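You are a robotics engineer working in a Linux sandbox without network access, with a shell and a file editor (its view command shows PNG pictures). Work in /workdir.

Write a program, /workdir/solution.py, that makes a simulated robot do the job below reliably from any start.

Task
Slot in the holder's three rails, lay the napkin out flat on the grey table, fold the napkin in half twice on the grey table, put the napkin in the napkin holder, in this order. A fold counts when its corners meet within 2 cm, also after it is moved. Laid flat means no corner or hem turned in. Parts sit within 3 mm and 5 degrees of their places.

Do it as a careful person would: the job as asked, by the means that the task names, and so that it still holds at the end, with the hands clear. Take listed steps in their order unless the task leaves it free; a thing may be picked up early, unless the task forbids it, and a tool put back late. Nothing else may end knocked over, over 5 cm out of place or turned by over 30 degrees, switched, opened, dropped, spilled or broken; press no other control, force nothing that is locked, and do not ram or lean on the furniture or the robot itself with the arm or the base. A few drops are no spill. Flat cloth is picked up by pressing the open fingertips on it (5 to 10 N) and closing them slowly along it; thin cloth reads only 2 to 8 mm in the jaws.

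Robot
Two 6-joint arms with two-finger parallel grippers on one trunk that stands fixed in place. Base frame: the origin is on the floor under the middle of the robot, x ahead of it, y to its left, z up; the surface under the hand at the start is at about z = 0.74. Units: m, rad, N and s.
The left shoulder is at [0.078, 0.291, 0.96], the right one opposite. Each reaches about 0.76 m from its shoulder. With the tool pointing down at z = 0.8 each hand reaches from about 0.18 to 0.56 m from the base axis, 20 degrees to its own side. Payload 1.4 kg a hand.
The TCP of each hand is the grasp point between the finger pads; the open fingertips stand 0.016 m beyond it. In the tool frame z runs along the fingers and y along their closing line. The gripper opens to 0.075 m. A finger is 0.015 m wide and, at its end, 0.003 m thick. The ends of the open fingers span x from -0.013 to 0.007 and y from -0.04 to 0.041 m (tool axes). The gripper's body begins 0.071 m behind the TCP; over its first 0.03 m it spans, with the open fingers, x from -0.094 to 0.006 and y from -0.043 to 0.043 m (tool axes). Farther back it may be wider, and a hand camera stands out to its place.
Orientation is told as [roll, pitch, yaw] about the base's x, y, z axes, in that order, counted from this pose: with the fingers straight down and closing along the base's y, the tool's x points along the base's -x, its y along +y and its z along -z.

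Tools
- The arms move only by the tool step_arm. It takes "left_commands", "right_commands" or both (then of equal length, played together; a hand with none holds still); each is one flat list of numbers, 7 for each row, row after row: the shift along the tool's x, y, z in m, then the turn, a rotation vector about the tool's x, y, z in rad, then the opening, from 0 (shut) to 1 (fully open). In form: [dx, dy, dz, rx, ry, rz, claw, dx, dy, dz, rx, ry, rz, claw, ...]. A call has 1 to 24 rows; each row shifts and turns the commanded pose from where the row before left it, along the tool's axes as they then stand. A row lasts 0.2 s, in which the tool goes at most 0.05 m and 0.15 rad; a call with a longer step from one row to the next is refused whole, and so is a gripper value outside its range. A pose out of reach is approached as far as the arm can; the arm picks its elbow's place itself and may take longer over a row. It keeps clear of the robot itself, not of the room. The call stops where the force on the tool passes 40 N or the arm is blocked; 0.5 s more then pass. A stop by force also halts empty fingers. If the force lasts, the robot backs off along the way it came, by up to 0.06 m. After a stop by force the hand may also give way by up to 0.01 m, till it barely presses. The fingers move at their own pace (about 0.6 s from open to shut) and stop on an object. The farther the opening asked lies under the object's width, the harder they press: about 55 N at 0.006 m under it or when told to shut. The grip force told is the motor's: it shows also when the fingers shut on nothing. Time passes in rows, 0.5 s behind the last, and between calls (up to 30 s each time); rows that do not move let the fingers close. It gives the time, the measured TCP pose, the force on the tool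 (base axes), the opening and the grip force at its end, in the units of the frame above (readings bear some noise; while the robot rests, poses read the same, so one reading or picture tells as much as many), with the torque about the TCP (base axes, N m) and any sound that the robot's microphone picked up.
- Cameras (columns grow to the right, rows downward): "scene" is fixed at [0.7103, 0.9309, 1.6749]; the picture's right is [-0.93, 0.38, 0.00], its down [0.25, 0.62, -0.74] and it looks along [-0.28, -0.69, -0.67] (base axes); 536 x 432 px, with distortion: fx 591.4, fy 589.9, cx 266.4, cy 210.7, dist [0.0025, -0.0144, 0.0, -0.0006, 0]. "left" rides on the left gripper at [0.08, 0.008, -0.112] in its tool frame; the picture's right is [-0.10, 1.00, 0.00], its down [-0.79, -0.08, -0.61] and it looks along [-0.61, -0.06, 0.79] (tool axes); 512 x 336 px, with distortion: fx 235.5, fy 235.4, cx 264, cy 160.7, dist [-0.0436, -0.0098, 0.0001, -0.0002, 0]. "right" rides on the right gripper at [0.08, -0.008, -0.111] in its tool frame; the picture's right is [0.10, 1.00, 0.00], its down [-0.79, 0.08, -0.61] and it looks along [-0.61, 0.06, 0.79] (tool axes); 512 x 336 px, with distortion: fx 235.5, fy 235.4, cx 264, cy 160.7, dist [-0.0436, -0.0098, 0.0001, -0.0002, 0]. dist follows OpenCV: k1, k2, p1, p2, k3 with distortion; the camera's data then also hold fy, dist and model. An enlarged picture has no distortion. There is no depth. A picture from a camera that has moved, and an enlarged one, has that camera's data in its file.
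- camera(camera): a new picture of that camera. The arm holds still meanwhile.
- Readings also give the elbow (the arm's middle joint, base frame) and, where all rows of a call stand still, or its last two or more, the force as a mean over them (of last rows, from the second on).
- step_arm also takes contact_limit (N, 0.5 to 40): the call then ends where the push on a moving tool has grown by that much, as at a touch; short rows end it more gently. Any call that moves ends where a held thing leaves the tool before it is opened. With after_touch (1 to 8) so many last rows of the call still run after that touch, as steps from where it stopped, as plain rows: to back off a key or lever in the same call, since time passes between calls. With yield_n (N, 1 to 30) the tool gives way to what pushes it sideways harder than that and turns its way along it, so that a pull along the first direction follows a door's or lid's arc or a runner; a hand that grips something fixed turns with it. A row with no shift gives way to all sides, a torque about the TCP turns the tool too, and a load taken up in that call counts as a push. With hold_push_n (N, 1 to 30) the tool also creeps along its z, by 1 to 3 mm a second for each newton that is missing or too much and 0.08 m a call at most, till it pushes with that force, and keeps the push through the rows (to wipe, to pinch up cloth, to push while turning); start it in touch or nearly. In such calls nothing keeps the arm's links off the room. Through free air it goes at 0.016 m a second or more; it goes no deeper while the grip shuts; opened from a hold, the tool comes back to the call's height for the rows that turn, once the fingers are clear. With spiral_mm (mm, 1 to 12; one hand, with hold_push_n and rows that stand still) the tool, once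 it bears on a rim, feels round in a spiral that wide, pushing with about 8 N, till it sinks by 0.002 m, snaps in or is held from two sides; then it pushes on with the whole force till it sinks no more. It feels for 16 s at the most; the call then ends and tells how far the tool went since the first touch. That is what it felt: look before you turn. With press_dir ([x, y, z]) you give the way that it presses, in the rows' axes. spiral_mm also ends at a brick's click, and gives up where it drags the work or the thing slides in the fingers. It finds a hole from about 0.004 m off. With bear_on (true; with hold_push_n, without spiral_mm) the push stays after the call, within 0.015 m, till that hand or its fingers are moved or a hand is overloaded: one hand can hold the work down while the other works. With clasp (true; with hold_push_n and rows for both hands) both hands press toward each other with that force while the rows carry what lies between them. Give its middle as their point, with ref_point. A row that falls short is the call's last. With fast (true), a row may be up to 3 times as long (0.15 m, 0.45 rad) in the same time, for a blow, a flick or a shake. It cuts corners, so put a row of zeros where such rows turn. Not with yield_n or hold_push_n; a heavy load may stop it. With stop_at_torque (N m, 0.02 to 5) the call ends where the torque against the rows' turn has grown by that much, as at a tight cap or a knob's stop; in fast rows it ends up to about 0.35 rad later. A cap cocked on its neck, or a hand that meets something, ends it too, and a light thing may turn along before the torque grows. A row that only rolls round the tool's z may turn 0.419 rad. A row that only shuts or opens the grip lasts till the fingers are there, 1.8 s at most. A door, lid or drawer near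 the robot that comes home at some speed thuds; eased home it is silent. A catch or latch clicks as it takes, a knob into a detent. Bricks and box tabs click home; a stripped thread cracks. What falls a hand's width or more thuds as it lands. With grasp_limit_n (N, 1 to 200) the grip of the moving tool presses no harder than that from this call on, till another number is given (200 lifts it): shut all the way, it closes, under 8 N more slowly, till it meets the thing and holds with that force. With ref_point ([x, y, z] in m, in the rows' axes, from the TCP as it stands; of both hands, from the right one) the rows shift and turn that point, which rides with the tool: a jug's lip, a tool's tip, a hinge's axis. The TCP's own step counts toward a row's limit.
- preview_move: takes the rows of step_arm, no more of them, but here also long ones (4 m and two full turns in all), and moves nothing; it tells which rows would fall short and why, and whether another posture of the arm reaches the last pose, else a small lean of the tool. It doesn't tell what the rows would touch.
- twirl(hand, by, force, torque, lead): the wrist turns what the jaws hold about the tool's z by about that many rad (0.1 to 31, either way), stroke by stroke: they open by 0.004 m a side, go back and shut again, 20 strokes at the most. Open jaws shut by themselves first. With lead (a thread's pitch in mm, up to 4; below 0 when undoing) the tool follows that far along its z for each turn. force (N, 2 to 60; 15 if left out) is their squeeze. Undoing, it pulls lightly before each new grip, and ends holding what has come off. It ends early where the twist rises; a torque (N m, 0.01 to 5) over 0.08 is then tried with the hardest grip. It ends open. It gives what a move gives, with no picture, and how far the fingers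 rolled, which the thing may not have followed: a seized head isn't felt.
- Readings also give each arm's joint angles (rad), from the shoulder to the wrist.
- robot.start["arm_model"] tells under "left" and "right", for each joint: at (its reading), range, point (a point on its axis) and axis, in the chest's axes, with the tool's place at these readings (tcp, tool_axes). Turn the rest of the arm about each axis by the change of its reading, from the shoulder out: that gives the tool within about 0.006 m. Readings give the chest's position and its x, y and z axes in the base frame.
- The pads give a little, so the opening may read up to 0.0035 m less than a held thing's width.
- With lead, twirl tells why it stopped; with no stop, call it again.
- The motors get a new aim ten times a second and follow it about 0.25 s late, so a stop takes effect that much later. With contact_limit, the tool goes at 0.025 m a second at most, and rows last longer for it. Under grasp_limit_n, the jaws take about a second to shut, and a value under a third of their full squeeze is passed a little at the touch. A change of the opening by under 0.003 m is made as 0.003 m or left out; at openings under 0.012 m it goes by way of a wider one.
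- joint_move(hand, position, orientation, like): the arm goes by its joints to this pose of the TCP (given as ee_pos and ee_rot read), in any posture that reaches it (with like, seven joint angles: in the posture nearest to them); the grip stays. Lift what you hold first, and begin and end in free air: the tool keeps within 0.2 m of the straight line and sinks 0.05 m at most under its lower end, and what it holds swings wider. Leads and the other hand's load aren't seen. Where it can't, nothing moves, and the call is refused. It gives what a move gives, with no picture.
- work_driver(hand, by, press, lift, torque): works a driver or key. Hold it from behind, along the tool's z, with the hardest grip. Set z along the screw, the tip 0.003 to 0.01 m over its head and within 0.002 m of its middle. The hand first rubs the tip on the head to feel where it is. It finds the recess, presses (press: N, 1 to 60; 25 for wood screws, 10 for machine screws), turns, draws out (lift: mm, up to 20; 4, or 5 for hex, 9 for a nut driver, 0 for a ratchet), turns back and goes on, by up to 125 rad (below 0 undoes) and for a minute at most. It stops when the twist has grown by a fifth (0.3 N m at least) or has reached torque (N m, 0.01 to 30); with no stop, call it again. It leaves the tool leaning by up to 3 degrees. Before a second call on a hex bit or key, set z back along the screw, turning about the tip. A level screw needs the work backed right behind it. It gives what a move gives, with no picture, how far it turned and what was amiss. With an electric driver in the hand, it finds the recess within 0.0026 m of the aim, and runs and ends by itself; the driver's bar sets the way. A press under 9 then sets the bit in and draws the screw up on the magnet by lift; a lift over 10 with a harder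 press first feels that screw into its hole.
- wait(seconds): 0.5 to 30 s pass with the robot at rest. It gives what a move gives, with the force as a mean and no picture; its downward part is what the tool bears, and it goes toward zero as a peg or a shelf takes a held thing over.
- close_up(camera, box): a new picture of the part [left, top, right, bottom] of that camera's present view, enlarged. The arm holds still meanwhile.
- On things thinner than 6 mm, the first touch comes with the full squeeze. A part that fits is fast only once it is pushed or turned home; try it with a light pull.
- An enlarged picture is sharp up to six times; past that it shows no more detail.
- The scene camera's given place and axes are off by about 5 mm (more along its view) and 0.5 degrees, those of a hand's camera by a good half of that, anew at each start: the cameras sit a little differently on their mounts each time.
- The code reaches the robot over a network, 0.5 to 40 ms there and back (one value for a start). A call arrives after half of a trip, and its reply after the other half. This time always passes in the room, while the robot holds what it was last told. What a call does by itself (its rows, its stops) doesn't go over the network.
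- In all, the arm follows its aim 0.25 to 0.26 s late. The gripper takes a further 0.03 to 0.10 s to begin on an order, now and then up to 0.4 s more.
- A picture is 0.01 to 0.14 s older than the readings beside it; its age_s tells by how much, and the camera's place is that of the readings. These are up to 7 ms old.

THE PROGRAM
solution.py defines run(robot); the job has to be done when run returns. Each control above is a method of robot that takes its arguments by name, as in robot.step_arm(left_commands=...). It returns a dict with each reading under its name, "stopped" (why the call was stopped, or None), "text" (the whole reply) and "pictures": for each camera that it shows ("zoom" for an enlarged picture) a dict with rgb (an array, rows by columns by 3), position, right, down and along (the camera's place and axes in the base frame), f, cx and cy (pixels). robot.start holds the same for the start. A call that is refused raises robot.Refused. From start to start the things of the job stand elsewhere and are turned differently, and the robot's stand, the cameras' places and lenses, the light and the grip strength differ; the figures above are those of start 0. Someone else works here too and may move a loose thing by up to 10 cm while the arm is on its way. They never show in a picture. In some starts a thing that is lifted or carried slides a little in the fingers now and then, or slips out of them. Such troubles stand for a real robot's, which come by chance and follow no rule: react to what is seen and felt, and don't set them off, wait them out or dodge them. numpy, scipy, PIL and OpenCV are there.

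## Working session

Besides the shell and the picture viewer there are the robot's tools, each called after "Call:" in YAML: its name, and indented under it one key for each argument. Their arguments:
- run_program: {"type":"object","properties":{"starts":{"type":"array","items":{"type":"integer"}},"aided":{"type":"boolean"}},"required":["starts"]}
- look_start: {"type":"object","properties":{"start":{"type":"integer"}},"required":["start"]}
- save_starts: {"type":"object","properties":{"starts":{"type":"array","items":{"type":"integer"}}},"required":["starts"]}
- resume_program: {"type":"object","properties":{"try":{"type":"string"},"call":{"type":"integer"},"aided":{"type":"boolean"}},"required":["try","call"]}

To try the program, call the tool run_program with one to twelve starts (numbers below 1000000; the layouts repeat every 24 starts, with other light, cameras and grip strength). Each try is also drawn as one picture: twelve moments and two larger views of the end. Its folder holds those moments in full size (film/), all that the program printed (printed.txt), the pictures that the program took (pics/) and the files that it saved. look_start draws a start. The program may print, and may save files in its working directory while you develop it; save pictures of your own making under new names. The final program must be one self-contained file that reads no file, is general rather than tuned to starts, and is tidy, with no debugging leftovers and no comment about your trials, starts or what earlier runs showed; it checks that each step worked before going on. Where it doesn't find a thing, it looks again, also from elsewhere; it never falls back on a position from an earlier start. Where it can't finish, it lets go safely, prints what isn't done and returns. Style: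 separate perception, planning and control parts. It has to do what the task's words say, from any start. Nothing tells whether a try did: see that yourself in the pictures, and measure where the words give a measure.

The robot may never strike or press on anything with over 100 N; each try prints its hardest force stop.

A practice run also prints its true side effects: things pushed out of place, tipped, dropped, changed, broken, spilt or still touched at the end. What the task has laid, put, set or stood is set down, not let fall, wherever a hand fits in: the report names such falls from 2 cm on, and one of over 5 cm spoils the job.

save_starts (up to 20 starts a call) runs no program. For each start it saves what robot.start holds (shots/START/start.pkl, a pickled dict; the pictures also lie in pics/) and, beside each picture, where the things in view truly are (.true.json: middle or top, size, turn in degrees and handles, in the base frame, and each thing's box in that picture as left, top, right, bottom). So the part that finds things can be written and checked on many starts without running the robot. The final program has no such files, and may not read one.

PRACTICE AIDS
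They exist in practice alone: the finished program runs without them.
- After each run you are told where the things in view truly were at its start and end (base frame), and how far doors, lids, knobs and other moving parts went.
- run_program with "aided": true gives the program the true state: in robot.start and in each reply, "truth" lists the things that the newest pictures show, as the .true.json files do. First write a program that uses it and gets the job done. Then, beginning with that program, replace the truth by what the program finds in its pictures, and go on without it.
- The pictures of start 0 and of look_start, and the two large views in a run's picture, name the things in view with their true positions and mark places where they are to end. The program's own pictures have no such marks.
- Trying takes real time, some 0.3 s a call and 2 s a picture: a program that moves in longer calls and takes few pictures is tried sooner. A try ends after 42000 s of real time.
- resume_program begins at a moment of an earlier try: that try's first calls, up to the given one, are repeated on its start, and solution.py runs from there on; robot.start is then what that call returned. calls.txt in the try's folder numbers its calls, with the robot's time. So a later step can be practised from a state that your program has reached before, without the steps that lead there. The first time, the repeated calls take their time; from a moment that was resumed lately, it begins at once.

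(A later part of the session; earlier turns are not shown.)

```bash
cd /workdir; cat parts/p00_head.py parts/p05_dev.py parts/p10_geometry.py parts/p20_view.py
```

```text
"""Builds the napkin holder, spreads the napkin, folds it twice and puts it in the holder."""

import copy

import cv2
import numpy as np
from scipy import ndimage
from scipy.spatial.transform import Rotation

HANDS = ("left", "right")
TABLE_Z = 0.74
NEAREST_X = 0.21

# The holder, measured from the middle of its underside.
BASE_HALF, BASE_TOP = 0.127, 0.008
MIRROR_HALF = 0.104
POST_AT, POST_HALF, POST_TOP = 0.115, 0.010, 0.038
CHEEK_TOP = 0.0275
PEARL_Z, PEARL_RADIUS = 0.0445, 0.007

RAIL_LENGTH, RAIL_WIDTH, RAIL_HEIGHT = 0.208, 0.012, 0.024
RAIL_HALF = np.array([RAIL_LENGTH, RAIL_WIDTH, RAIL_HEIGHT]) / 2
DEBUG = {}  #DEV

JAW_TRAVEL = 0.075
FINGERTIP = np.array([-0.003, 0.0, 0.016])
FINGER_SHAPE = ((0.005, 0, 0.016), (0.005, 0.003, 0.016), (-0.010, 0, 0.016), (0.015, 0.016, -0.05),
                (0.017, 0.019, -0.069), (-0.05, 0, -0.069), (0.0, 0.019, -0.075))

NAPKIN_SIDE = 0.33
import sys, os, time, pickle  #DEV
np.set_printoptions(precision=4, suppress=True, linewidth=190)  #DEV
DEV = dict(pics=[], t0=time.time(), file=None, truth=None, tag='')  #DEV
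def log(*a):  #DEV
    if DEV['file'] is None: DEV['file'] = open('log.txt', 'a', buffering=1) if '/runs/' in os.getcwd() else sys.stdout  #DEV
    print(*a, file=DEV['file'])  #DEV
def record(rig, camera, picture, reply, view):  #DEV
    watch()  #DEV
    DEV['truth'] = reply.get('truth', DEV['truth']); n = len(DEV['pics']); DEV['pics'].append(n)  #DEV
    os.makedirs('rec', exist_ok=True)  #DEV
    pic = dict(picture); pic['rgb'] = cv2.imencode('.png', picture['rgb'][..., ::-1])[1]  #DEV
    pickle.dump(dict(pic=pic, cam=camera, tag=DEV['tag'], grey=rig.grey[camera], truth=reply.get('truth'), fingers=np.packbits(view.fingers), cal=(view.pose.p, view.pose.R), tools={h: (a.pose.p, a.pose.R) for h, a in rig.arms.items()}, qs={h: a.q for h, a in rig.arms.items()}, lead={h: a.lead for h, a in rig.arms.items()}, lag={h: a.aim_q - a.q for h, a in rig.arms.items()}, r={k: v for k, v in rig.reply.items() if k not in ('pictures', 'text', 'truth')}), open(f'rec/{n:03d}.pkl', 'wb'))  #DEV
    log(f'  pic {n} {camera} {DEV["tag"]}')  #DEV
def trace(rig, chunks):  #DEV
    watch()  #DEV
    for l in rig.reply['text'].splitlines():  #DEV
        if not l.startswith(('left_', 'right_', 'time_s', 'chest', 'left joints allow', 'right joints allow', 'truth')): log('    TEXT', l[:300])  #DEV
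    for a, c in chunks.items(): log(f"    t={rig.reply['time_s']:.1f} real={time.time()-DEV['t0']:.0f} {a.name[0]} n={len(c)} tip={(a.tip*1000).round(1)} miss={(a.miss*1000).round(1)} rot={np.degrees(rotvec(a.goal.R@a.pose.R.T)).round(1)} lag={((a.aim_q-a.q)*1000).round(0)} F={rig.reply[a.name+'_wrist_force']} w={a.width} gf={a.squeeze} {rig.reply['stopped'] or ''}")  #DEV
def truth(name): return [t for t in DEV['truth'] if t['name'] == name]  #DEV
def start_number(): return int(os.getcwd().split('start')[-1].split('_')[0])  #DEV
DEV['limit'] = 1500  #DEV
def watch():  #DEV
    if '/runs/' in os.getcwd() and time.time() - DEV['t0'] > DEV['limit']: raise KeyboardInterrupt('watchdog')  #DEV


# =============================================================================
# Geometry
# =============================================================================

UP = np.array([0.0, 0.0, 1.0])
FINGERS_DOWN = np.diag([-1.0, 1.0, -1.0])


def unit(v):
    v = np.asarray(v, float)
    return v / max(np.linalg.norm(v), 1e-12)


def norm(v):
    return float(np.linalg.norm(v))


def rot(vector):
    return cv2.Rodrigues(np.asarray(vector, float).reshape(3, 1))[0]


def rotvec(matrix):
    sine = np.array([matrix[2, 1] - matrix[1, 2], matrix[0, 2] - matrix[2, 0], matrix[1, 0] - matrix[0, 1]]) / 2
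    angle = np.arctan2(norm(sine), (np.trace(matrix) - 1) / 2)
    return unit(sine) * angle if angle < 3 else Rotation.from_matrix(matrix).as_rotvec()


def heading(v):
    return float(np.arctan2(v[1], v[0]))


def direction(angle):
    return np.array([np.cos(angle), np.sin(angle), 0.0])


def wrap(angle, period=2 * np.pi):
    return (angle + period / 2) % period - period / 2


def at_height(point, z):
    return np.array([point[0], point[1], z], float)


class Pose:
    """A rigid frame: origin p and axes R (columns)."""

    def __init__(self, p=(0.0, 0.0, 0.0), R=None):
        self.p = np.array(p, float)
        self.R = np.eye(3) if R is None else np.array(R, float)

    def __matmul__(self, other):
        if isinstance(other, Pose):
            return Pose(self.R @ other.p + self.p, self.R @ other.R)
        return np.asarray(other, float) @ self.R.T + self.p

    def inverse(self):
        return Pose(-self.R.T @ self.p, self.R.T)

    def shifted(self, shift):
        return Pose(self.p + shift, self.R)

    def turned(self, vector, pivot=None):
        pivot = self.p if pivot is None else pivot
        turn = rot(vector)
        return Pose(pivot + turn @ (self.p - pivot), turn @ self.R)

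    def toward(self, other, part):
        return Pose(self.p + part * (other.p - self.p), self.R @ rot(part * rotvec(self.R.T @ other.R)))

    def error_to(self, other):
        """The shift and the turn, in base axes, that lead to another frame."""
        return np.r_[other.p - self.p, rotvec(other.R @ self.R.T)]

    def gap(self, other):
        """Distance and angle to another frame."""
        return norm(other.p - self.p), norm(rotvec(self.R.T @ other.R))

    @property
    def yaw(self):
        return heading(self.R[:, 0])


def flat_pose(point, yaw):
    return Pose(point, rot(yaw * UP))


def tool_axes(yaw, lean=(0.0, 0.0)):
    """Fingers down and turned by yaw, then leaning toward the level vector lean by its length."""
    return rot([lean[1], -lean[0], 0.0]) @ rot(yaw * UP) @ FINGERS_DOWN


# =============================================================================
# Perception: pictures and colours
# =============================================================================

class View:
    """A picture with its camera model. grey is the table's colour in that camera."""

    def __init__(self, picture, grey=None):
        self.rgb = picture["rgb"]
        axes = np.array([picture["right"], picture["down"], picture["along"]], float).T
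        self.pose = Pose(picture["position"], Rotation.from_matrix(axes).as_matrix())
        self.focal = np.array([picture["f"], picture.get("fy", picture["f"])], float)
        self.centre = np.array([picture["cx"], picture["cy"]], float)
        self.dist = np.array(picture.get("dist", np.zeros(5)), float)
        self.size = np.array(self.rgb.shape[1::-1])
        logs = np.log(cv2.GaussianBlur(self.rgb.astype(np.float32), (0, 0), 0.6) + 8)
        red, blue = logs[..., 0] - logs[..., 1], logs[..., 2] - logs[..., 1]
        self.light = logs[..., 1]
        self.grey = self.table_colour(red, blue) if grey is None else grey
        self.red, self.blue = red - np.float32(self.grey[0]), blue - np.float32(self.grey[1])
        self.light = self.light - np.float32(self.grey[2])
        self.fingers = np.zeros(self.light.shape, bool)

    def mark_fingers(self, tool, width):
        """Marks what the gripper that carries the camera hides."""
        parts = [[[0.018, y, z] for y in np.linspace(-0.052, 0.052, 5) for z in (-0.067, -0.1)]]
        parts += [[[x, side * (width / 2 + y), z] for x, y, z in FINGER_SHAPE] for side in (-1, 1)]
        mask = np.zeros(self.light.shape, np.uint8)
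        for part in parts:
            cv2.fillConvexPoly(mask, cv2.convexHull(self.project(tool @ part).astype(np.int32)), 1)
        margin = 2 * int(0.022 * self.focal[0]) + 1
        self.fingers = cv2.dilate(mask, cv2.getStructuringElement(cv2.MORPH_ELLIPSE, (margin, margin))) > 0

    def mark_balls(self, centres, radius):
        """Marks what balls of this radius hide."""
        mask = self.fingers.astype(np.uint8)
        for centre in centres:
            depth = (centre - self.pose.p) @ self.pose.R[:, 2]
            if depth > 0.5 * norm(centre - self.pose.p):
                cv2.circle(mask, tuple(int(v) for v in self.project(centre)), int(self.focal[0] * radius / depth), 1, -1)
        self.fingers = mask > 0

    def table_colour(self, red, blue):
        """The commonest colour where the table in front of the robot must lie."""
        x, y = np.meshgrid(np.linspace(0.28, 0.72, 45), np.linspace(-0.55, 0.55, 110))
        pixels = self.project(np.c_[x.ravel(), y.ravel(), np.full(x.size, TABLE_Z)])
        u, v = np.round(pixels[self.shows(pixels)]).astype(int).T
        colours = np.c_[red[v, u], blue[v, u], self.light[v, u]]
        colours = colours[(np.abs(colours[:, :2]).max(axis=1) < 0.25) & (colours[:, 2] > 4.45)
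                          & (self.rgb[v, u].max(axis=1) < 245)]
        if len(colours) < 20:
            return np.array([0.0, 0.0, 5.0])
        trials = colours[::max(1, len(colours) // 150)]
        near = np.abs(trials[:, None, :2] - colours[None, :, :2]).max(axis=2) < 0.02
        return np.median(colours[near[near.sum(axis=1).argmax()]], axis=0)

    def placed(self, pose):
        """The same picture, taken to be seen from another camera pose."""
        other = copy.copy(self)
        other.pose = pose
        return other

    def project(self, points):
        local = (np.asarray(points, float) - self.pose.p) @ self.pose.R
        x, y = (local[..., i] / np.maximum(local[..., 2], 1e-4) for i in (0, 1))
        k1, k2, p1, p2 = self.dist[:4]
        r2 = np.minimum(x * x + y * y, 2.2)
        scale = 1 + k1 * r2 + k2 * r2 * r2
        bent = np.stack([x * scale + 2 * p1 * x * y + p2 * (r2 + 2 * x * x),
                         y * scale + 2 * p2 * x * y + p1 * (r2 + 2 * y * y)], axis=-1)
        return np.clip(bent * self.focal + self.centre, -1e4, 1e4)

    def rays(self, pixels):
        bent = (np.asarray(pixels, float) - self.centre) / self.focal
        straight = bent
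        for _ in range(6):
            r2 = (straight ** 2).sum(axis=-1, keepdims=True)
            straight = bent / (1 + self.dist[0] * r2 + self.dist[1] * r2 * r2)
        return np.concatenate([straight, np.ones_like(straight[..., :1])], axis=-1) @ self.pose.R.T

    def on_level(self, pixels, z):
        rays = self.rays(pixels)
        return self.pose.p + rays * ((z - self.pose.p[2]) / np.minimum(rays[..., 2:], -1e-3))

    def shows(self, pixels, margin=1):
        return ((pixels >= margin) & (pixels <= self.size - 1 - margin)).all(axis=-1)

    def sample(self, image, pixels):
        """Values of an image of this view at the pixels; 0 outside."""
        pixels = np.asarray(pixels, np.float32)
        grid = pixels if pixels.ndim == 3 else pixels.reshape(-1, 1, 2)
        values = cv2.remap(image.astype(np.float32, copy=False), grid, None, cv2.INTER_LINEAR)
        return values.reshape(pixels.shape[:-1])

    @property
    def purple(self):
        return np.minimum(self.red, self.blue * 1.3)

    @property
    def gold(self):
        return np.maximum(-self.blue - 0.5 * np.maximum(self.red, 0), 0) * (self.red > -0.08)

    @property
    def copper(self):
        return np.clip(self.red, -0.05, 0.3) * (self.blue < 0.1) * (self.blue > -0.4)


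class Chart:
    """A level grid over the table: rows along x, columns along y."""

    def __init__(self, low, high, cell):
        self.low, self.cell = np.array(low[:2], float), cell
        self.shape = tuple(np.ceil((np.array(high[:2]) - self.low) / cell).astype(int) + 1)

    def points(self, z):
        return self.point(np.moveaxis(np.indices(self.shape), 0, -1), z)

    def point(self, index, z):
        xy = self.low + self.cell * np.asarray(index, float)
        return np.concatenate([xy, np.full_like(xy[..., :1], z)], axis=-1)

    def index(self, points):
        return (np.asarray(points, float)[..., :2] - self.low) / self.cell

    def draw(self, view, image, z):
        return view.sample(image, view.project(self.points(z)))


def find_steps(view, image, points, along, toward, reach, least):
    """Looks across model edges for the image's rise in the direction toward.

    Gives the pixels found, the edges' normals in the picture, and which of them count."""
    pixels = view.project(points)
    tangent = view.project(points + 1e-3 * along) - pixels
    tangent /= np.maximum(np.linalg.norm(tangent, axis=1, keepdims=True), 1e-9)
    normal = tangent[:, ::-1] * [1, -1]
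    normal *= np.where(((view.project(points + 1e-3 * toward) - pixels) * normal).sum(axis=1) < 0, -1, 1)[:, None]
    offsets = np.arange(-reach - 3, reach + 3.01, 0.5)
    lines = pixels[:, None] + offsets[None, :, None] * normal[:, None]
    profile = sum(view.sample(image, lines + side * tangent[:, None]) for side in (-1.5, 0, 1.5)) / 3
    rise = ndimage.gaussian_filter1d(profile, 2.0, axis=1, order=1)[:, 5:-5] * 6
    best = (rise * (1 - 0.3 * (offsets[5:-5] / (reach + 1)) ** 2))[:, 1:-1].argmax(axis=1) + 1
    before, peak, after = (rise[np.arange(len(best)), best + i] for i in (-1, 0, 1))
    fine = np.clip(0.5 * (before - after) / np.minimum(before - 2 * peak + after, -1e-6), -1, 1)
    found = pixels + (offsets[5:-5][best] + 0.5 * fine)[:, None] * normal
    return found, normal, view.shows(found, 4) & view.shows(pixels, 4) & (peak > least)


def fit_edges(view, frame, points, found, normal, guess, slack, pivot, scale):
    """Moves a frame so that its points fall on the edges found.

    slack tells how far it may well be from the guess (shift, then turn about the pivot).
    Gives the frame, the errors in pixels and the fit's covariance for errors of one pixel."""
    def pose_of(v):
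        return guess.turned(v[3:], pivot).shifted(v[:3])

    def misfit(v):
        return ((view.project(pose_of(v) @ points) - found) * normal).sum(axis=1)

    turn = rotvec(frame.R @ guess.R.T)
    v = np.r_[frame.p - guess.turned(turn, pivot).p, turn]
    for _ in range(6):
        errors = misfit(v)
        slopes = np.array([(misfit(v + 1e-5 * axis) - errors) / 1e-5 for axis in np.eye(6)]).T
        weights = 1 / (1 + (errors / scale) ** 2) ** 2 / max(scale, 1.0) ** 2
        normal_matrix = slopes.T @ (weights[:, None] * slopes) + np.diag(1 / np.square(slack))
        v = v - np.linalg.solve(normal_matrix, slopes.T @ (weights * errors) + v / np.square(slack))
    return pose_of(v), misfit(v), np.linalg.inv(normal_matrix)
```

```bash
cd /workdir; cat parts/p22_holder.py parts/p24_calibration.py parts/p30_napkin.py parts/p40_kin.py parts/p42_poses.py
```

```text
# =============================================================================
# Perception: the holder
# =============================================================================

def spot_holder(view, near=None):
    """The holder's rough pose from its copper frame, and how well that shows."""
    low, high = ((0.1, -0.45), (0.9, 0.75)) if near is None else (near.p - 0.27, near.p + 0.27)
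    chart = Chart(low, high, 0.004)
    copper = chart.draw(view, np.minimum(view.copper, 0.2) / 0.2, TABLE_Z + BASE_TOP)
    grid = np.moveaxis(np.indices((75, 75)), 0, -1) * chart.cell - 37 * chart.cell
    best = (-1.0, None)
    for yaw in np.radians(np.arange(-44, 45, 4)):
        ring = np.abs(grid @ rot(yaw * UP)[:2, :2]).max(axis=-1)
        frame = (ring > MIRROR_HALF) & (ring < BASE_HALF)
        around = ~frame & (ring > MIRROR_HALF - 0.02) & (ring < BASE_HALF + 0.015)
        score = cv2.filter2D(copper, -1, (frame / frame.sum() - around / around.sum()).astype(np.float32),
                             borderType=cv2.BORDER_CONSTANT)
        index = np.unravel_index(score.argmax(), score.shape)
        if score[index] > best[0]:
            best = (float(score[index]), flat_pose(chart.point(index, TABLE_Z), yaw))
    return best[1], best[0]


def holder_edges(eye):
    """Points on the copper frame's edges as seen from eye (holder axes), their run and the copper's side."""
    points, along, toward = [], [], []
    for side in range(4):
        out, run = direction(side * np.pi / 2), direction((side + 1) * np.pi / 2)
        outer_z = 0.0022 if eye @ out > BASE_HALF else BASE_TOP - 0.0004
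        for half, z, sign in ((MIRROR_HALF, BASE_TOP, 1), (BASE_HALF - 0.0002, outer_z, -1)):
            for s in np.linspace(-0.094, 0.094, 40):
                points.append(half * out + s * run + z * UP)
                along.append(run)
                toward.append(sign * out)
    return np.array(points), np.array(along), np.array(toward)


def hidden_by(box, half, eye, points):
    """Which points lie behind a box (pose of its middle, half sizes) as seen from the eye."""
    start = box.inverse() @ eye
    rays = box.inverse() @ points - start
    rays[np.abs(rays) < 1e-9] = 1e-9
    a, b = (-np.asarray(half) - start) / rays, (np.asarray(half) - start) / rays
    enter, leave = np.minimum(a, b).max(axis=1), np.maximum(a, b).min(axis=1)
    return (enter < leave) & (enter < 1) & (leave > 0)


def fit_holder(view, guess, slack, reaches=(14, 7, 3, 2), rails=()):
    """Refines the holder's pose on the frame's edges. Gives it, the count of points that agree, and its covariance."""
    points, along, toward = holder_edges(guess.inverse() @ view.pose.p)
    clear = np.ones(len(points), bool)
    for x, y in ((-1, -1), (-1, 1), (1, -1), (1, 1)):
        post = guess @ Pose([x * POST_AT, y * POST_AT, 0.03])
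        clear &= ~hidden_by(post, (0.014, 0.014, 0.022), view.pose.p, guess @ points)
    for rail in rails:
        clear &= ~hidden_by(rail, RAIL_HALF + 0.002, view.pose.p, guess @ points)
    points, along, toward = points[clear], along[clear], toward[clear]
    blocked = cv2.dilate((view.fingers | (view.purple > 0.12)).astype(np.uint8), np.ones((7, 7), np.uint8))
    copper, frame = view.copper, guess
    for reach in reaches:
        found, normal, good = find_steps(view, copper, frame @ points, along @ frame.R.T, toward @ frame.R.T,
                                         reach, 0.06)
        good &= view.sample(blocked, found) == 0
        if good.sum() < 20:
            return frame, 0, None
        frame, errors, spread = fit_edges(view, frame, points[good], found[good], normal[good], guess, slack,
                                          view.pose.p, max(0.25 * reach, 0.7))
    DEBUG['holder'] = (found[good], errors, points[good])  #DEV
    return frame, int((np.abs(errors) < 0.8).sum()), spread


# =============================================================================
# Perception: where the hands truly are
# =============================================================================

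def find_fingertips(views, predicted):
    """The pixels of the fingertips, in pictures of one hand camera with the same opening. None if they don't show."""
    light, tips = np.max([view.light for view in views], axis=0), []
    for u, v in np.round(predicted).astype(int):
        window = np.exp(cv2.resize(light[v - 16:v + 17, u - 16:u + 17], None, fx=4, fy=4, interpolation=cv2.INTER_CUBIC))
        finger, behind = np.percentile(window, 5), np.median(window[:20])
        labels = ndimage.label(window < (finger + min(behind, 1.0)) / 2)[0]
        if finger > 0.7 * behind or not labels[-1].any():
            return None
        rows, columns = np.nonzero(labels == np.bincount(labels[-1][labels[-1] > 0]).argmax())
        top = rows <= rows.min() + 8
        if rows.min() == 0 or np.ptp(columns[top]) > 40:
            return None
        tips.append([u - 16.5 + (columns[top].mean() + 0.5) / 4, v - 16.5 + (rows.min() + 0.5) / 4])
    return np.array(tips)


class Calibration:
    """A Kalman filter over the holder's place and each arm's joint offsets and camera mount.

    The joints' readings are off by some degrees. Pictures of the holder tell by how much."""

    JOINT_NOISE = np.array([3, 3, 2, 4, 4, 5]) * 1e-3
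    PIXEL_NOISE = 3.0

    def __init__(self, arms, holder):
        self.part = {arm: slice(3 + 12 * i, 15 + 12 * i) for i, arm in enumerate(arms)}
        self.state = np.r_[holder.p[:2], holder.yaw, np.zeros(24)]
        self.spread = np.diag(np.r_[0.03, 0.03, 0.1, np.tile([0.012] + [0.035] * 5 + [0.0025] * 3 + [0.004] * 3, 2)] ** 2)
        for arm in arms:
            slopes = np.zeros((3, len(self.state)))
            slopes[:, self.part[arm]][:, :6] = arm.chain.jacobian(arm.q)[1][:3]
            self.update(np.zeros(3), slopes, 0.008 ** 2 * np.eye(3))

    @property
    def holder(self):
        return flat_pose(at_height(self.state, TABLE_Z), self.state[2])

    def update(self, error, slopes, noise, gate=np.inf):
        inverse = np.linalg.inv(slopes @ self.spread @ slopes.T + noise)
        log(f'  cal chi {error @ inverse @ error:.1f} err', (error * 1000).round(1))  #DEV
        if error @ inverse @ error > gate:
            return False
        gain = self.spread @ slopes.T @ inverse
        self.state = self.state + gain @ error
        self.spread = self.spread - gain @ slopes @ self.spread
        for arm, part in self.part.items():
            arm.calibrate(self.state[part][:6], self.state[part][6:])
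        return True

    def forget_holder(self, holder):
        """Starts the holder's place anew, for it has been moved."""
        self.state[:3] = *holder.p[:2], holder.yaw
        self.spread[:3], self.spread[:, :3] = 0.0, 0.0
        self.spread[:3, :3] = np.diag(np.square([0.03, 0.03, 0.1]))

    def add_holder(self, arm, view, seen, spread):
        """Takes in the holder's pose as seen in a picture of that arm. Tells whether it agrees with the rest."""
        tool, joints = arm.chain.jacobian(arm.q, arm.mount.p)
        camera = tool @ arm.mount
        slopes = np.zeros((6, len(self.state)))
        slopes[:, self.part[arm]] = np.c_[joints, np.kron(np.eye(2), tool.R)]
        slopes[[0, 1, 5], [0, 1, 2]] = -1
        slopes[:3, 2] = -np.cross(UP, camera.p - self.holder.p)
        noise = self.PIXEL_NOISE ** 2 * spread + joints @ np.diag(self.JOINT_NOISE ** 2) @ joints.T
        return self.update(camera.error_to(self.holder @ seen.inverse() @ view.pose), slopes, noise, gate=40)

    def add_fingertips(self, arm, views):
        """Takes in where the open fingertips show in the arm's camera."""
        tips = np.array([[0.0055, side * (arm.width / 2 + 0.0027), FINGERTIP[2]] for side in (-1, 1)])

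        def pixels(change):
            return views[0].placed(arm.mount.turned(change[3:]).shifted(change[:3])).project(tips).ravel()

        predicted = pixels(np.zeros(6))
        found = find_fingertips(views, predicted.reshape(2, 2))
        if found is not None:
            slopes = np.zeros((4, len(self.state)))
            slopes[:, self.part[arm]][:, 6:] = np.array([(pixels(1e-5 * axis) - predicted) / 1e-5 for axis in np.eye(6)]).T
            self.update(found.ravel() - predicted, slopes, np.eye(4), gate=25)


# =============================================================================
# Perception: the napkin
# =============================================================================

TABLE_CHART = Chart((0.1, -0.75), (0.9, 0.5), 0.002)


class Corner:
    """A tip of the napkin's outline. flaw is small where it looks like one of its own corners, lying flat."""

    def __init__(self, point, inward, angle, flaw):
        self.point, self.inward, self.angle, self.flaw = point, inward, angle, flaw


class Sight:
    """What one picture shows of purple cloth, drawn on the table's plan."""

    def __init__(self, view, z=TABLE_Z + 0.001):
        self.view, self.z = view, z
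        points = TABLE_CHART.points(z)
        pixels = view.project(points)
        ahead = (points - view.pose.p) @ view.pose.R[:, 2] > 0.6 * np.linalg.norm(points - view.pose.p, axis=-1)
        self.known = ahead & view.shows(pixels, 2) & (view.sample(view.fingers, pixels) == 0)
        self.distance = np.where(self.known, np.linalg.norm(points - view.pose.p, axis=-1), np.inf)
        self.purple = view.sample(view.purple, pixels) * self.known
        self.light = view.sample(view.light, pixels)
        strong = self.purple[self.purple > 0.18]
        self.level = 0.5 * np.median(strong) if strong.size else 0.18
        cloth = cv2.morphologyEx((self.purple > self.level).astype(np.uint8), cv2.MORPH_OPEN, np.ones((2, 2), np.uint8))
        self.cloth = ndimage.binary_fill_holes(cloth)

    def outline(self, region):
        """Points 1.5 mm apart round the cloth that lies in the region, and which of them are truly seen."""
        labels = ndimage.label(self.cloth)[0]
        counts = np.bincount(labels[region & self.cloth], minlength=1)
        if counts.max() < 100:
            return np.zeros((0, 3)), np.zeros(0, bool)
        piece = labels == counts.argmax()
        near = ndimage.binary_dilation(piece, iterations=2)
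        shade = np.where(ndimage.binary_erosion(piece), 2 * self.level, self.purple * near).astype(np.float32)
        fine = cv2.resize(shade, None, fx=3, fy=3, interpolation=cv2.INTER_LINEAR) > self.level
        ring = max(cv2.findContours(fine.astype(np.uint8), cv2.RETR_EXTERNAL, cv2.CHAIN_APPROX_NONE)[0], key=len)
        ring = ndimage.gaussian_filter1d((ring[:, 0, ::-1] - 1) / 3, 2, axis=0, mode="wrap")
        if cv2.contourArea(ring.astype(np.float32), True) < 0:
            ring = ring[::-1]
        run = np.r_[0, np.cumsum(np.linalg.norm(np.diff(ring, axis=0), axis=1))] * TABLE_CHART.cell
        ring = np.stack([np.interp(np.arange(0, run[-1], 0.0015), run, ring[:, i]) for i in (0, 1)], axis=1)
        seen = ndimage.binary_erosion(self.known, iterations=2)[tuple(np.round(ring).astype(int).T)]
        return TABLE_CHART.point(ring, self.z), seen

    def corners(self, region):
        points, seen = self.outline(region)
        if len(points) < 60:
            return []
        back, on = np.roll(points, 13, axis=0) - points, np.roll(points, -13, axis=0) - points
        angles = np.arctan2(np.cross(on, back)[:, 2], (on * back).sum(axis=1)) % (2 * np.pi)
        tips = (angles == ndimage.minimum_filter1d(angles, 17, mode="wrap")) & (angles < np.radians(152))
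        return [self.corner_at(points, i) for i in np.flatnonzero(tips)
                if seen.take(np.arange(i - 12, i + 13), mode="wrap").all()]

    def corner_at(self, points, index):
        """Fits the two hems that meet at this point of the outline."""
        hems, wobble = [], 0.0
        for sign in (1, -1):
            hem = points.take(index + sign * np.arange(3, 19), axis=0, mode="wrap")
            _, spread, axes = np.linalg.svd(hem - hem.mean(axis=0))
            hems.append((hem.mean(axis=0), axes[0] * np.sign(axes[0] @ (hem[-1] - hem[0]))))
            wobble += spread[1] / 4
        (first, one), (second, two) = hems
        angle, inward = np.arccos(np.clip(one @ two, -1, 1)), unit(one + two)
        meet = first + one * np.linalg.lstsq(np.c_[one, -two], second - first, rcond=None)[0][0]
        blunt = norm(meet - points[index])
        point = meet if blunt < 0.005 else points[index]
        wedge = np.array([point + a * one + b * two for a in np.linspace(0.005, 0.03, 7) for b in np.linspace(0.005, 0.03, 7)])
        shading = ndimage.map_coordinates(self.light, TABLE_CHART.index(wedge).T, order=1).std()
        flaws = np.array([(angle - np.pi / 2) / 0.2, wobble / 0.001, blunt / 0.003, shading / 0.06])
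        corner = Corner(point, inward, angle, norm(flaws))
        corner.flaws = flaws  #DEV
        return corner


class Napkin:
    """The napkin as several pictures show it together. found is False if none does."""

    def __init__(self, sights, keep_out=None):
        self.sights = sights
        nearest = np.argmin([sight.distance for sight in sights], axis=0)
        known = np.any([sight.known for sight in sights], axis=0)
        cloth = np.take_along_axis(np.array([sight.cloth for sight in sights]), nearest[None], axis=0)[0]
        labels = ndimage.label(cloth if keep_out is None else cloth & ~keep_out)[0]
        counts = np.bincount(labels[labels > 0], minlength=1)
        self.found = counts.max() * TABLE_CHART.cell ** 2 > 0.004
        if not self.found:
            return
        self.mask = ndimage.binary_fill_holes(labels == counts.argmax())
        self.points = TABLE_CHART.point(np.argwhere(self.mask), TABLE_Z)
        self.centre, self.area = self.points.mean(axis=0), len(self.points) * TABLE_CHART.cell ** 2
        self.unseen = TABLE_CHART.point(np.argwhere(ndimage.binary_dilation(self.mask, iterations=6) & ~known & ~self.mask),
                                        TABLE_Z)
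        self.corners = []
        for corner in sorted((c for sight in sights for c in sight.corners(self.mask)), key=lambda c: c.flaw):
            if all(norm(corner.point - other.point) > 0.025 for other in self.corners):
                self.corners.append(corner)


# =============================================================================
# Planning: what the arms can reach
# =============================================================================

class Chain:
    """One arm's kinematics, from the robot's arm model. Works on the six joints that move."""

    MOVING = [0, 1, 3, 4, 5, 6]
    MARGIN = np.array([0.05, 0.06, 0.05, 0.05, 0.05, 0.08])
    LEAST_BEND = 0.25

    def __init__(self, model, chest):
        self.zero = np.array(model["at"])[self.MOVING]
        self.points = chest @ np.array(model["point"])[self.MOVING]
        self.axes = np.array([unit(a) for a in np.array(model["axis"])[self.MOVING]]) @ chest.R.T
        self.tool = chest @ Pose(model["tcp"], Rotation.from_matrix(np.array(model["tool_axes"]).T).as_matrix())
        self.low, self.high = (np.array(model["range"])[self.MOVING].T + [self.MARGIN, -self.MARGIN])
        upper, fore = unit(self.points[2] - self.points[1]), unit(self.points[3] - self.points[2])
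        self.low[2] = self.zero[2] - np.arccos(upper @ fore) + self.LEAST_BEND
        self.base = self.points[0]

    def frames(self, q):
        """The tool's pose, and each joint's axis and a point on it."""
        R, p, axes, points = np.eye(3), np.zeros(3), [], []
        for axis, point, angle in zip(self.axes, self.points, q - self.zero):
            axes.append(R @ axis)
            points.append(R @ point + p)
            R = R @ rot(axis * angle)
            p = points[-1] - R @ point
        return Pose(p, R) @ self.tool, np.array(axes), np.array(points)

    def forward(self, q):
        return self.frames(q)[0]

    def jacobian(self, q, point=(0.0, 0.0, 0.0)):
        """The tool's pose, and how the joints shift this point of it and turn it."""
        tool, axes, points = self.frames(q)
        return tool, np.vstack([np.cross(axes, tool @ point - points).T, axes.T])

    def body(self, q):
        """Points along the arm, from the shoulder to the fingers and the camera."""
        tool, _, joints = self.frames(q)
        line = np.vstack([joints[1:], tool @ [[-0.044, 0.0, -0.11], [-0.01, 0.0, -0.025], [0.05, 0.0, -0.12]]])
        return np.vstack([np.linspace(a, b, 2 + int(norm(b - a) / 0.04)) for a, b in zip(line, line[1:])])

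    def offset_by(self, offsets):
        """This chain for joints that truly stand so much beyond their readings."""
        other = copy.copy(self)
        other.zero = self.zero - offsets
        return other

    def solve(self, pose, q=None):
        """The joint angles nearest to reaching the pose, and whether they do reach it."""
        watch()  #DEV
        if q is None:
            side, out = self.axes[0, 2], heading(pose @ [-0.044, 0, -0.166] - self.base)
            roll = wrap(heading(pose.R[:, 1]) - np.pi / 2 - out)
            q = np.array([side * out, 0.5, 1.6, 0.8, np.pi / 2, -side * roll])
        q, last = np.clip(q, self.low, self.high), np.inf
        for _ in range(30):
            tool, slopes = self.jacobian(q)
            error = tool.error_to(pose)
            if norm(error) < 1e-4 or abs(last - norm(error)) < 1e-6:
                break
            step = np.linalg.solve(slopes.T @ slopes + 1e-5 * np.eye(6), slopes.T @ error)
            q, last = np.clip(q + step * min(1.0, 0.5 / np.abs(step).max()), self.low, self.high), norm(error)
        return q, norm(error) < 1e-3

    def reaches(self, pose):
        return self.solve(pose)[1]


def tip_pose(tip, axes):
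    """The tool's pose that has its fingertips at this point."""
    return Pose(np.asarray(tip, float) - axes @ FINGERTIP, axes)


def outward(arm, point):
    return direction(heading(np.asarray(point) - arm.chain.base))


def carry_pose(arm, tip, yaw, least=0.0):
    """Fingertips at this point, leaning away from the shoulder no more than it takes to get there."""
    out = outward(arm, tip)
    for lean in np.arange(least, 1.3, 0.07):
        pose = tip_pose(tip, tool_axes(yaw, lean * out))
        if arm.chain.reaches(pose.shifted(0.008 * UP + 0.005 * out)):
            break
    return pose


def pinch_poses(arm, point, yaw, swerve):
    """Reachable poses with both fingertips level at this point, turned from yaw by swerve at most.

    Yields each with its cost, the best first."""
    turns, leans = np.arange(-int(swerve / 0.13), int(swerve / 0.13) + 1) * 0.13, np.arange(-5, 6) * 0.11
    out = outward(arm, point)
    for cost, turn, lean in sorted((abs(turn) + 1.5 * abs(lean), turn, lean) for turn in turns for lean in leans):
        slant = lean * direction(yaw + turn)
        pose = tip_pose(point, tool_axes(yaw + turn, slant))
        wrist = pose @ [-0.044, 0.0, -0.185] - arm.chain.base
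        if (slant @ out >= 0 and norm(wrist[:2]) < 0.57 and abs(wrap(yaw + turn - heading(wrist))) < 2.0
                and arm.chain.reaches(pose.shifted(0.006 * out)) and arm.chain.reaches(pose.shifted(0.09 * UP))):
            yield pose, cost


def view_pose(arm, target, yaw, height, slant=0.31):
    """A reachable pose from which the arm's camera, about so high, sees the target clear of the fingers."""
    sight = unit([-0.3, 0.0, 0.95])
    for back in np.arange(0.0, 0.4, 0.03):
        for lift in (height, height - 0.03, height - 0.06):
            eye = target + lift * (UP - slant * direction(yaw)) - back * outward(arm, target)
            eye[0] = max(eye[0], NEAREST_X)
            axes = tool_axes(yaw)
            turn = np.cross(axes @ sight, unit(target - eye))
            axes = rot(unit(turn) * np.arcsin(norm(turn))) @ axes
            pose = Pose(eye - axes @ arm.mount.p, axes)
            if pose.p[0] > NEAREST_X and pose.p[2] > TABLE_Z + 0.1 and arm.chain.reaches(pose.shifted(0.01 * UP)):
                return pose
    return None


def rest_pose(arm):
    return carry_pose(arm, [0.29, 0.42 * arm.side, 0.94], 0.0)


def tool_yaw(pose):
    """The yaw that tool_axes takes for this pose, lean aside."""
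    lean = np.cross(-UP, pose.R[:, 2])
    upright = rot(-unit(lean) * np.arccos(np.clip(-pose.R[2, 2], -1, 1))) @ pose.R
    return heading(-upright[:, 0])
```

```bash
cd /workdir; cat parts/p60_control.py parts/p70_job.py; cat exp.py; cat build.py lib.py sheet.py ed.py
```

```text
# =============================================================================
# Control: the arms
# =============================================================================

class Halt(Exception):
    """A step that cannot be finished."""


class Arm:
    """One arm's readings and commands.

    goal is where the tool is meant to be. The pose that the robot is told, aim, leads it by
    what the joints' friction takes, and by what a wanted push on the work takes."""

    BEHIND = np.array([-10, -27, -13, -16, -15, -18]) * 1e-3
    AHEAD = np.array([10, 20, 15, 13, 15, 18]) * 1e-3
    PLAY = np.array([3.2, 1.1, 0.0, 1.6, 2.5, 3.7]) * 1e-3
    STIFFNESS = np.array([80.0, 80.0, 80.0, 10.0, 10.0, 10.0])

    def __init__(self, name, start):
        self.name, self.side = name, 1 if name == "left" else -1
        chest = Pose(start["chest position"], np.array(start["chest axes"]).T)
        self.told = self.chain = Chain(start["arm_model"][name], chest)
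        tool = Pose(start[name + "_ee_pos"], Rotation.from_euler("xyz", start[name + "_ee_rot"]).as_matrix() @ FINGERS_DOWN)
        self.told_mount = self.mount = tool.inverse() @ View(start["pictures"][name]).pose
        self.opening, self.lead = JAW_TRAVEL, np.zeros(6)
        self.read(start)
        self.restart()

    def read(self, reply):
        self.motors = np.array(reply[self.name + "_joint angles"])[Chain.MOVING]
        self.width = reply[self.name + "_gripper_width"]
        self.squeeze = reply[self.name + "_gripper_force"]

    def read_camera(self, camera):
        """Takes the joint angles from the pose that is told with a picture."""
        tool, slopes = self.told.jacobian(self.motors)
        error = tool.error_to(camera @ self.told_mount.inverse())
        self.motors = self.motors + np.linalg.lstsq(slopes, error, rcond=1e-3)[0]

    def calibrate(self, offsets, mount):
        self.chain = self.told.offset_by(offsets)
        self.mount = self.told_mount.turned(mount[3:]).shifted(mount[:3])
        self.goal = self.chain.forward(self.goal_q)

    @property
    def q(self):
        return self.motors - self.PLAY * np.clip(self.lead / self.AHEAD, -1, 1)

    @property
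    def pose(self):
        return self.chain.forward(self.q)

    def restart(self):
        """Takes the command to lie where the arm is."""
        self.aim_q, self.lead, self.push = self.motors, np.zeros(6), np.zeros(3)
        self.stay()

    def stay(self):
        """Makes the place that the arm has got to its goal."""
        self.goal_q, self.goal = self.q, self.pose

    def advance(self, q, push):
        """Moves the goal on to these joint angles, and gives the aim that brings the arm there."""
        self.lead = np.clip(self.lead + 5 * (q - self.goal_q), self.BEHIND, self.AHEAD)
        (self.goal, slopes), self.goal_q, self.push = self.chain.jacobian(q), q, push
        return q + self.lead + slopes[:3].T @ push / self.STIFFNESS

    def trim(self):
        """The aim that takes out what is left of the error in free air."""
        error = self.goal_q - self.q
        lag = np.clip(self.aim_q - self.q, 1.6 * self.BEHIND, 1.6 * self.AHEAD)
        self.aim_q = self.q + lag
        lead = np.where(error > 0, np.maximum(lag, 0.8 * self.AHEAD), np.minimum(lag, 0.8 * self.BEHIND))
        self.lead = np.where(np.abs(error) > 0.0015, lead, lag - error)
        return self.goal_q + self.lead

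    @property
    def tip(self):
        return self.pose @ FINGERTIP

    @property
    def miss(self):
        return self.goal @ FINGERTIP - self.tip


class Way:
    """A waypoint: the tool's pose, the jaws' opening and the force to push with. None keeps the pose or opening."""

    def __init__(self, pose=None, opening=None, push=(0.0, 0.0, 0.0), swing=False):
        self.pose, self.opening, self.push, self.swing = pose, opening, np.array(push, float), swing


class Rig:
    """The robot's arms and cameras."""

    def __init__(self, robot):
        self.robot = robot
        self.arms = {name: Arm(name, robot.start) for name in HANDS}
        self.left, self.right = self.arms["left"], self.arms["right"]
        self.grey = {name: View(picture).grey for name, picture in robot.start["pictures"].items()}
        self.reply = robot.start

    def other(self, arm):
        return self.left if arm is self.right else self.right

    def read(self, reply):
        self.reply = reply
        for arm in self.arms.values():
            arm.read(reply)

    def look(self, camera, box=None):
        if box is None:
            reply = self.robot.camera(camera=camera)
        else:
            reply = self.robot.close_up(camera=camera, box=[int(v) for v in box])
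        picture = reply["pictures"][camera if box is None else "zoom"]
        view = View(picture, self.grey[camera])
        if camera in self.arms:
            arm = self.arms[camera]
            arm.read_camera(view.pose)
            view.pose = arm.pose @ arm.mount
            view.mark_fingers(arm.pose, arm.width)
        for arm in self.arms.values():
            if arm.name != camera:
                view.mark_balls(arm.chain.body(arm.q), 0.055)
        record(self, camera, picture, reply, view)  #DEV
        return view

    def move(self, *legs, speed=0.035, settle=0.0, **options):
        """Runs legs, each a dict from arm to Way, the arms in step. speed is in metres a row.

        With settle, it corrects the end till it is that near. Tells whether it ran to its end."""
        tracks = {arm: [] for arm in self.arms.values() if any(arm in leg for leg in legs)}
        for number, leg in enumerate(legs):
            count = max(self.rows_for(arm, way, speed) for arm, way in leg.items())
            parts = np.arange(1, count + 1) / count
            if number == len(legs) - 1 and count > 1:
                parts = np.r_[parts[:-1], 1 - 0.3 / count, 1.0]
            for arm, track in tracks.items():
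                track += self.track(arm, leg.get(arm, Way(push=arm.push)), parts)
        done = self.play(tracks, **options)
        if done and settle:
            self.settle(list(tracks), settle)
        return done

    def go(self, arm, pose=None, opening=None, push=(0.0, 0.0, 0.0), swing=False, **options):
        return self.move({arm: Way(pose, opening, push, swing)}, **options)

    def settle(self, arms, within, tries=3):
        for _ in range(tries):
            off = [arm for arm in arms if norm(arm.miss) > within or arm.goal.gap(arm.pose)[1] > 8 * within]
            if not off:
                return
            self.play({arm: [(arm.trim(), arm.opening)] for arm in off})

    @staticmethod
    def rows_for(arm, way, speed):
        goal = arm.goal if way.pose is None else way.pose
        shift, turn = arm.goal.gap(goal)
        if way.swing:
            turn = max(turn, np.abs(arm.chain.solve(goal)[0] - arm.goal_q).max())
        jaws = 0.0 if way.opening is None else abs(way.opening - arm.opening)
        return int(np.ceil(max(shift / speed, turn / min(0.13, 6 * speed), norm(way.push - arm.push) / 4,
                               jaws / speed if speed < 0.01 else 0.0, 0.5)))

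    @staticmethod
    def track(arm, way, parts):
        """The aims and openings of one leg: straight, or by the joints if it is a swing."""
        begin, begin_q, push, opening = arm.goal, arm.goal_q, arm.push, arm.opening
        end = begin if way.pose is None else way.pose
        end_q = arm.chain.solve(end)[0] if way.swing else None
        arm.opening = opening if way.opening is None else float(np.clip(way.opening, 0, JAW_TRAVEL))
        rows = []
        for part in parts:
            if way.swing:
                q = begin_q + part * (end_q - begin_q)
            else:
                q, reached = arm.chain.solve(begin.toward(end, part), arm.goal_q)
                if not reached: log('UNREACHED', arm.name, begin.toward(end, part).p, arm.chain.forward(q).gap(begin.toward(end, part)))  #DEV
            rows.append((arm.advance(q, push + part * (way.push - push)), opening + part * (arm.opening - opening)))
        return rows

    def play(self, tracks, **options):
        """Sends tracks of (aim, opening) as rows that keep to the robot's limits."""
        rows = {arm: [] for arm in tracks}
        last = {arm: arm.aim_q for arm in tracks}
        for aims in zip(*tracks.values()):
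            gaps = [arm.told.forward(last[arm]).gap(arm.told.forward(q)) for arm, (q, _) in zip(tracks, aims)]
            count = int(np.ceil(max(max(shift / 0.047, turn / 0.143, 0.5) for shift, turn in gaps)))
            for arm, (q, opening) in zip(tracks, aims):
                for before, after in zip(np.linspace(last[arm], q, count + 1), np.linspace(last[arm], q, count + 1)[1:]):
                    step = arm.told.forward(before).inverse() @ arm.told.forward(after)
                    rows[arm].append((after, [*step.p, *rotvec(step.R), opening / JAW_TRAVEL]))
                last[arm] = q
        for first in range(0, len(next(iter(rows.values()))), 24):
            chunks = {arm: rows[arm][first:first + 24] for arm in rows}
            self.read(self.robot.step_arm(**{arm.name + "_commands": [float(v) for _, row in chunk for v in row]
                                             for arm, chunk in chunks.items()}, **options))
            for arm, chunk in chunks.items():
                arm.aim_q = chunk[-1][0]
            trace(self, chunks)  #DEV
            if self.reply["stopped"]:
                for arm in chunks:
                    arm.restart()
                return False
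        return True


# =============================================================================
# The job: looking round
# =============================================================================

class Bench:
    """The robot at the table: gets about, looks, and keeps track of the holder."""

    TRAVEL_Z = TABLE_Z + 0.11

    def __init__(self, robot):
        self.rig = Rig(robot)
        self.arms = list(self.rig.arms.values())
        self.calibration = None
        self.slotted = []

    @property
    def holder(self):
        return self.calibration.holder

    def travel(self, goals, opening=None, settle=0.0):
        """Takes the arms to these poses, rising clear of the table first."""
        rise = {arm: Way(arm.goal.shifted((self.TRAVEL_Z - arm.tip[2]) * UP)) for arm in goals
                if arm.tip[2] < self.TRAVEL_Z - 0.015}
        swing = {arm: Way(pose, opening, swing=True) for arm, pose in goals.items()}
        return self.rig.move(*([rise] if rise else []), swing, speed=0.04, settle=settle)

    def rest(self, arms):
        away = {arm: rest_pose(arm) for arm in arms if norm(rest_pose(arm).p - arm.pose.p) > 0.03}
        if away:
            self.travel(away)

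    def sight_holder(self, arm, view):
        """Measures the holder in a hand's picture. Gives its pose in that picture, or None."""
        slack = np.r_[[0.02] * 3, [0.08] * 3]
        rails = [self.holder @ place for place in self.slotted]
        guess, score = spot_holder(view, self.holder)
        if score < 0.12:
            return None
        seen, agree, spread = fit_holder(view, guess, slack, rails=rails)
        log(f'  holder {arm.name} score {score:.2f} agree {agree}')  #DEV
        if agree < 90:
            return None
        self.calibration.add_holder(arm, view, seen, spread)
        return seen

    def find_holder(self):
        """Finds the holder, and learns from pictures of it where the hands truly are."""
        DEV['tag'] = 'cal'  #DEV
        self.rest(self.arms)
        holder, score = max((spot_holder(self.rig.look(camera)) for camera in ("scene",) + HANDS), key=lambda s: s[1])
        if score < 0.15:
            raise Halt("the holder was not found")
        self.calibration = Calibration(self.arms, holder)
        for arm in (self.rig.right, self.rig.left):
            views = []
            for turn, height in ((0.0, 0.36), (1.3, 0.34), (0.7, 0.25), (-0.7, 0.25), (-1.4, 0.34)):
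                pose = view_pose(arm, self.holder.p, heading(outward(arm, self.holder.p)) + turn * arm.side, height)
                if pose is not None:
                    self.travel({arm: pose})
                    views.append(self.rig.look(arm.name))
                    self.sight_holder(arm, views[-1])
            self.calibration.add_fingertips(arm, views)
            if arm is self.rig.right:
                self.rest([arm])
        log('CAL', (self.calibration.state * 1000).round(0))  #DEV

    def survey(self, near):
        """Looks at the napkin from both sides, and again where part of it was not seen."""
        rig, sights, napkin = self.rig, [], None
        goals = {arm: view_pose(arm, near + [0.0, 0.1 * arm.side, 0.0], -arm.side * np.pi / 2, 0.36, 0.5)
                 for arm in self.arms}
        for _ in range(5):
            goals = {arm: pose for arm, pose in goals.items() if pose is not None}
            if not goals:
                break
            self.travel(goals, JAW_TRAVEL)
            sights += [Sight(rig.look(arm.name)) for arm in goals]
            napkin = Napkin(sights)
            if not napkin.found or len(napkin.unseen) < 40:
                break
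            gap = napkin.unseen[np.linalg.norm(napkin.unseen - napkin.unseen.mean(axis=0), axis=1).argmin()]
            arm = rig.left if gap[1] > 0.05 else rig.right
            self.rest([rig.other(arm)])
            goals = {arm: view_pose(arm, gap, heading(outward(arm, gap)), 0.35)}
        return napkin
def run(robot):
    DEV['limit']=400; DEV['truth']=robot.start['truth']; pickle.dump(robot.start,open('start.pkl','wb'))
    b=Bench(robot); rig=b.rig; b.find_holder()
    log('true holder',[t['top'] for t in robot.start['truth'] if t['name']=='napkin holder' and 'top' in t])
    DEV['tag']='survey'; n=Napkin([Sight(rig.look('scene'))]); n=b.survey(n.centre)
    for c in n.corners: log(c.point,np.degrees(c.angle),c.flaws)
    DEV['tag']='rails'; b.rest([rig.right])
    for yaw in (-1.57,0):
        b.travel({rig.left:view_pose(rig.left,b.holder@[-.23,0,0],yaw,.33)}); rig.look('left')
import sys,glob,re
src=''.join(open(f).read() for f in sorted(glob.glob('/workdir/parts/p[0-9]*.py')))
if len(sys.argv)>1 and sys.argv[1]!='final':
    for a in sys.argv[1:]: src+='\n'+open(a).read()
else:
    src=''.join(l for l in src.splitlines(True) if not l.rstrip().endswith('#DEV'))
open('/workdir/solution.py','w').write(src); compile(src,'solution.py','exec'); print(len(src.splitlines()),'lines')
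import glob,pickle,json,sys,time,os
src=''.join(open(f).read() for f in sorted(glob.glob('/workdir/parts/p[0-9]*.py')))
exec(compile(src,'all_parts','exec'))
from grid import grid
np.set_printoptions(precision=4, suppress=True, linewidth=170)
def big(v,s=1): return cv2.resize(v.rgb[...,::-1].copy(),None,fx=s,fy=s,interpolation=cv2.INTER_CUBIC)
def dots(im,P,col,s=1,r=1):
    for p in np.reshape(P,(-1,2)): cv2.circle(im,tuple((((p+.5)*s-.5)*16).astype(int)),int(r*16),col,-1,cv2.LINE_AA,4)
def text(im,t,y=14): cv2.putText(im,t,(3,y),0,0.5,(0,0,0),3); cv2.putText(im,t,(3,y),0,0.5,(0,255,255),1)
def load(f):
    d=pickle.load(open(f,'rb')); d['pic']['rgb']=cv2.imdecode(d['pic']['rgb'],1)[...,::-1].copy(); d['view']=View(d['pic'],d['grey']); d['file']=f
    d['pose']={h:Pose(d['r'][h+'_ee_pos'],Rotation.from_euler('xyz',d['r'][h+'_ee_rot']).as_matrix()@FINGERS_DOWN) for h in HANDS}
    if 'cal' in d: d['view'].pose=Pose(*d['cal']); d['pose']={h:Pose(*d['tools'][h]) for h in HANDS}
    if d['cam']!='scene': d['view'].mark_fingers(d['pose'][d['cam']],d['r'][d['cam']+'_gripper_width'])
    if 'fingers' in d: d['view'].fingers=np.unpackbits(d['fingers']).reshape(d['view'].light.shape)>0
    return d
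def recs(run): return [load(f) for f in sorted(glob.glob(f'/workdir/runs/{run}/rec/*.pkl'))]
def shot(k):
    return pickle.load(open(f'/workdir/shots/{k}/start.pkl','rb')), json.load(open(f'/workdir/shots/{k}/pics/000_scene.true.json'))['things']
# python3 sheet.py run cols scale [first last | cam= | tag=] : contact sheet of recorded pictures
from lib import *
runs=sorted(glob.glob('/workdir/runs/'+sys.argv[1])); cols=int(sys.argv[2]); sc=float(sys.argv[3]); sel=sys.argv[4:]
ims=[]
for run in runs:
    for f in sorted(glob.glob(run+'/rec/*.pkl')):
        n=int(f[-7:-4]); d=pickle.load(open(f,'rb')); ok=True
        for s in sel:
            if s.startswith('cam='): ok&=d['cam'] in s[4:].split(',')
            elif s.startswith('tag='): ok&=any(d['tag'].startswith(t) for t in s[4:].split(','))
            elif '-' in s: a,b=s.split('-'); ok&=int(a)<=n<=int(b)
            else: ok&=n in map(int,s.split(','))
        if not ok: continue
        im=cv2.imdecode(d['pic']['rgb'],1); im=cv2.resize(im,None,fx=sc,fy=sc,interpolation=cv2.INTER_AREA if sc<1 else cv2.INTER_CUBIC)
        text(im,f"{run.split('start')[-1]}:{n} {d['cam'][0]} {d['tag']}"); ims.append(im)
grid(ims,'view/a.png',cols); print(len(ims))
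import glob
def sub(p,a,b,n=1):
    p=glob.glob(f'/workdir/parts/{p}*.py')[0] if not p.endswith('.py') else p
    s=open(p).read(); assert s.count(a)>=1,(p,a); assert n==0 or s.count(a)==n,(p,a,s.count(a)); open(p,'w').write(s.replace(a,b))
def cut(p,a,b,new=''):
    """replace from marker a up to (not including) marker b (None = end of file)"""
    p=glob.glob(f'/workdir/parts/{p}*.py')[0] if not p.endswith('.py') else p
    s=open(p).read(); i=s.index(a); j=len(s) if b is None else s.index(b,i+1); open(p,'w').write(s[:i]+new+s[j:])
```

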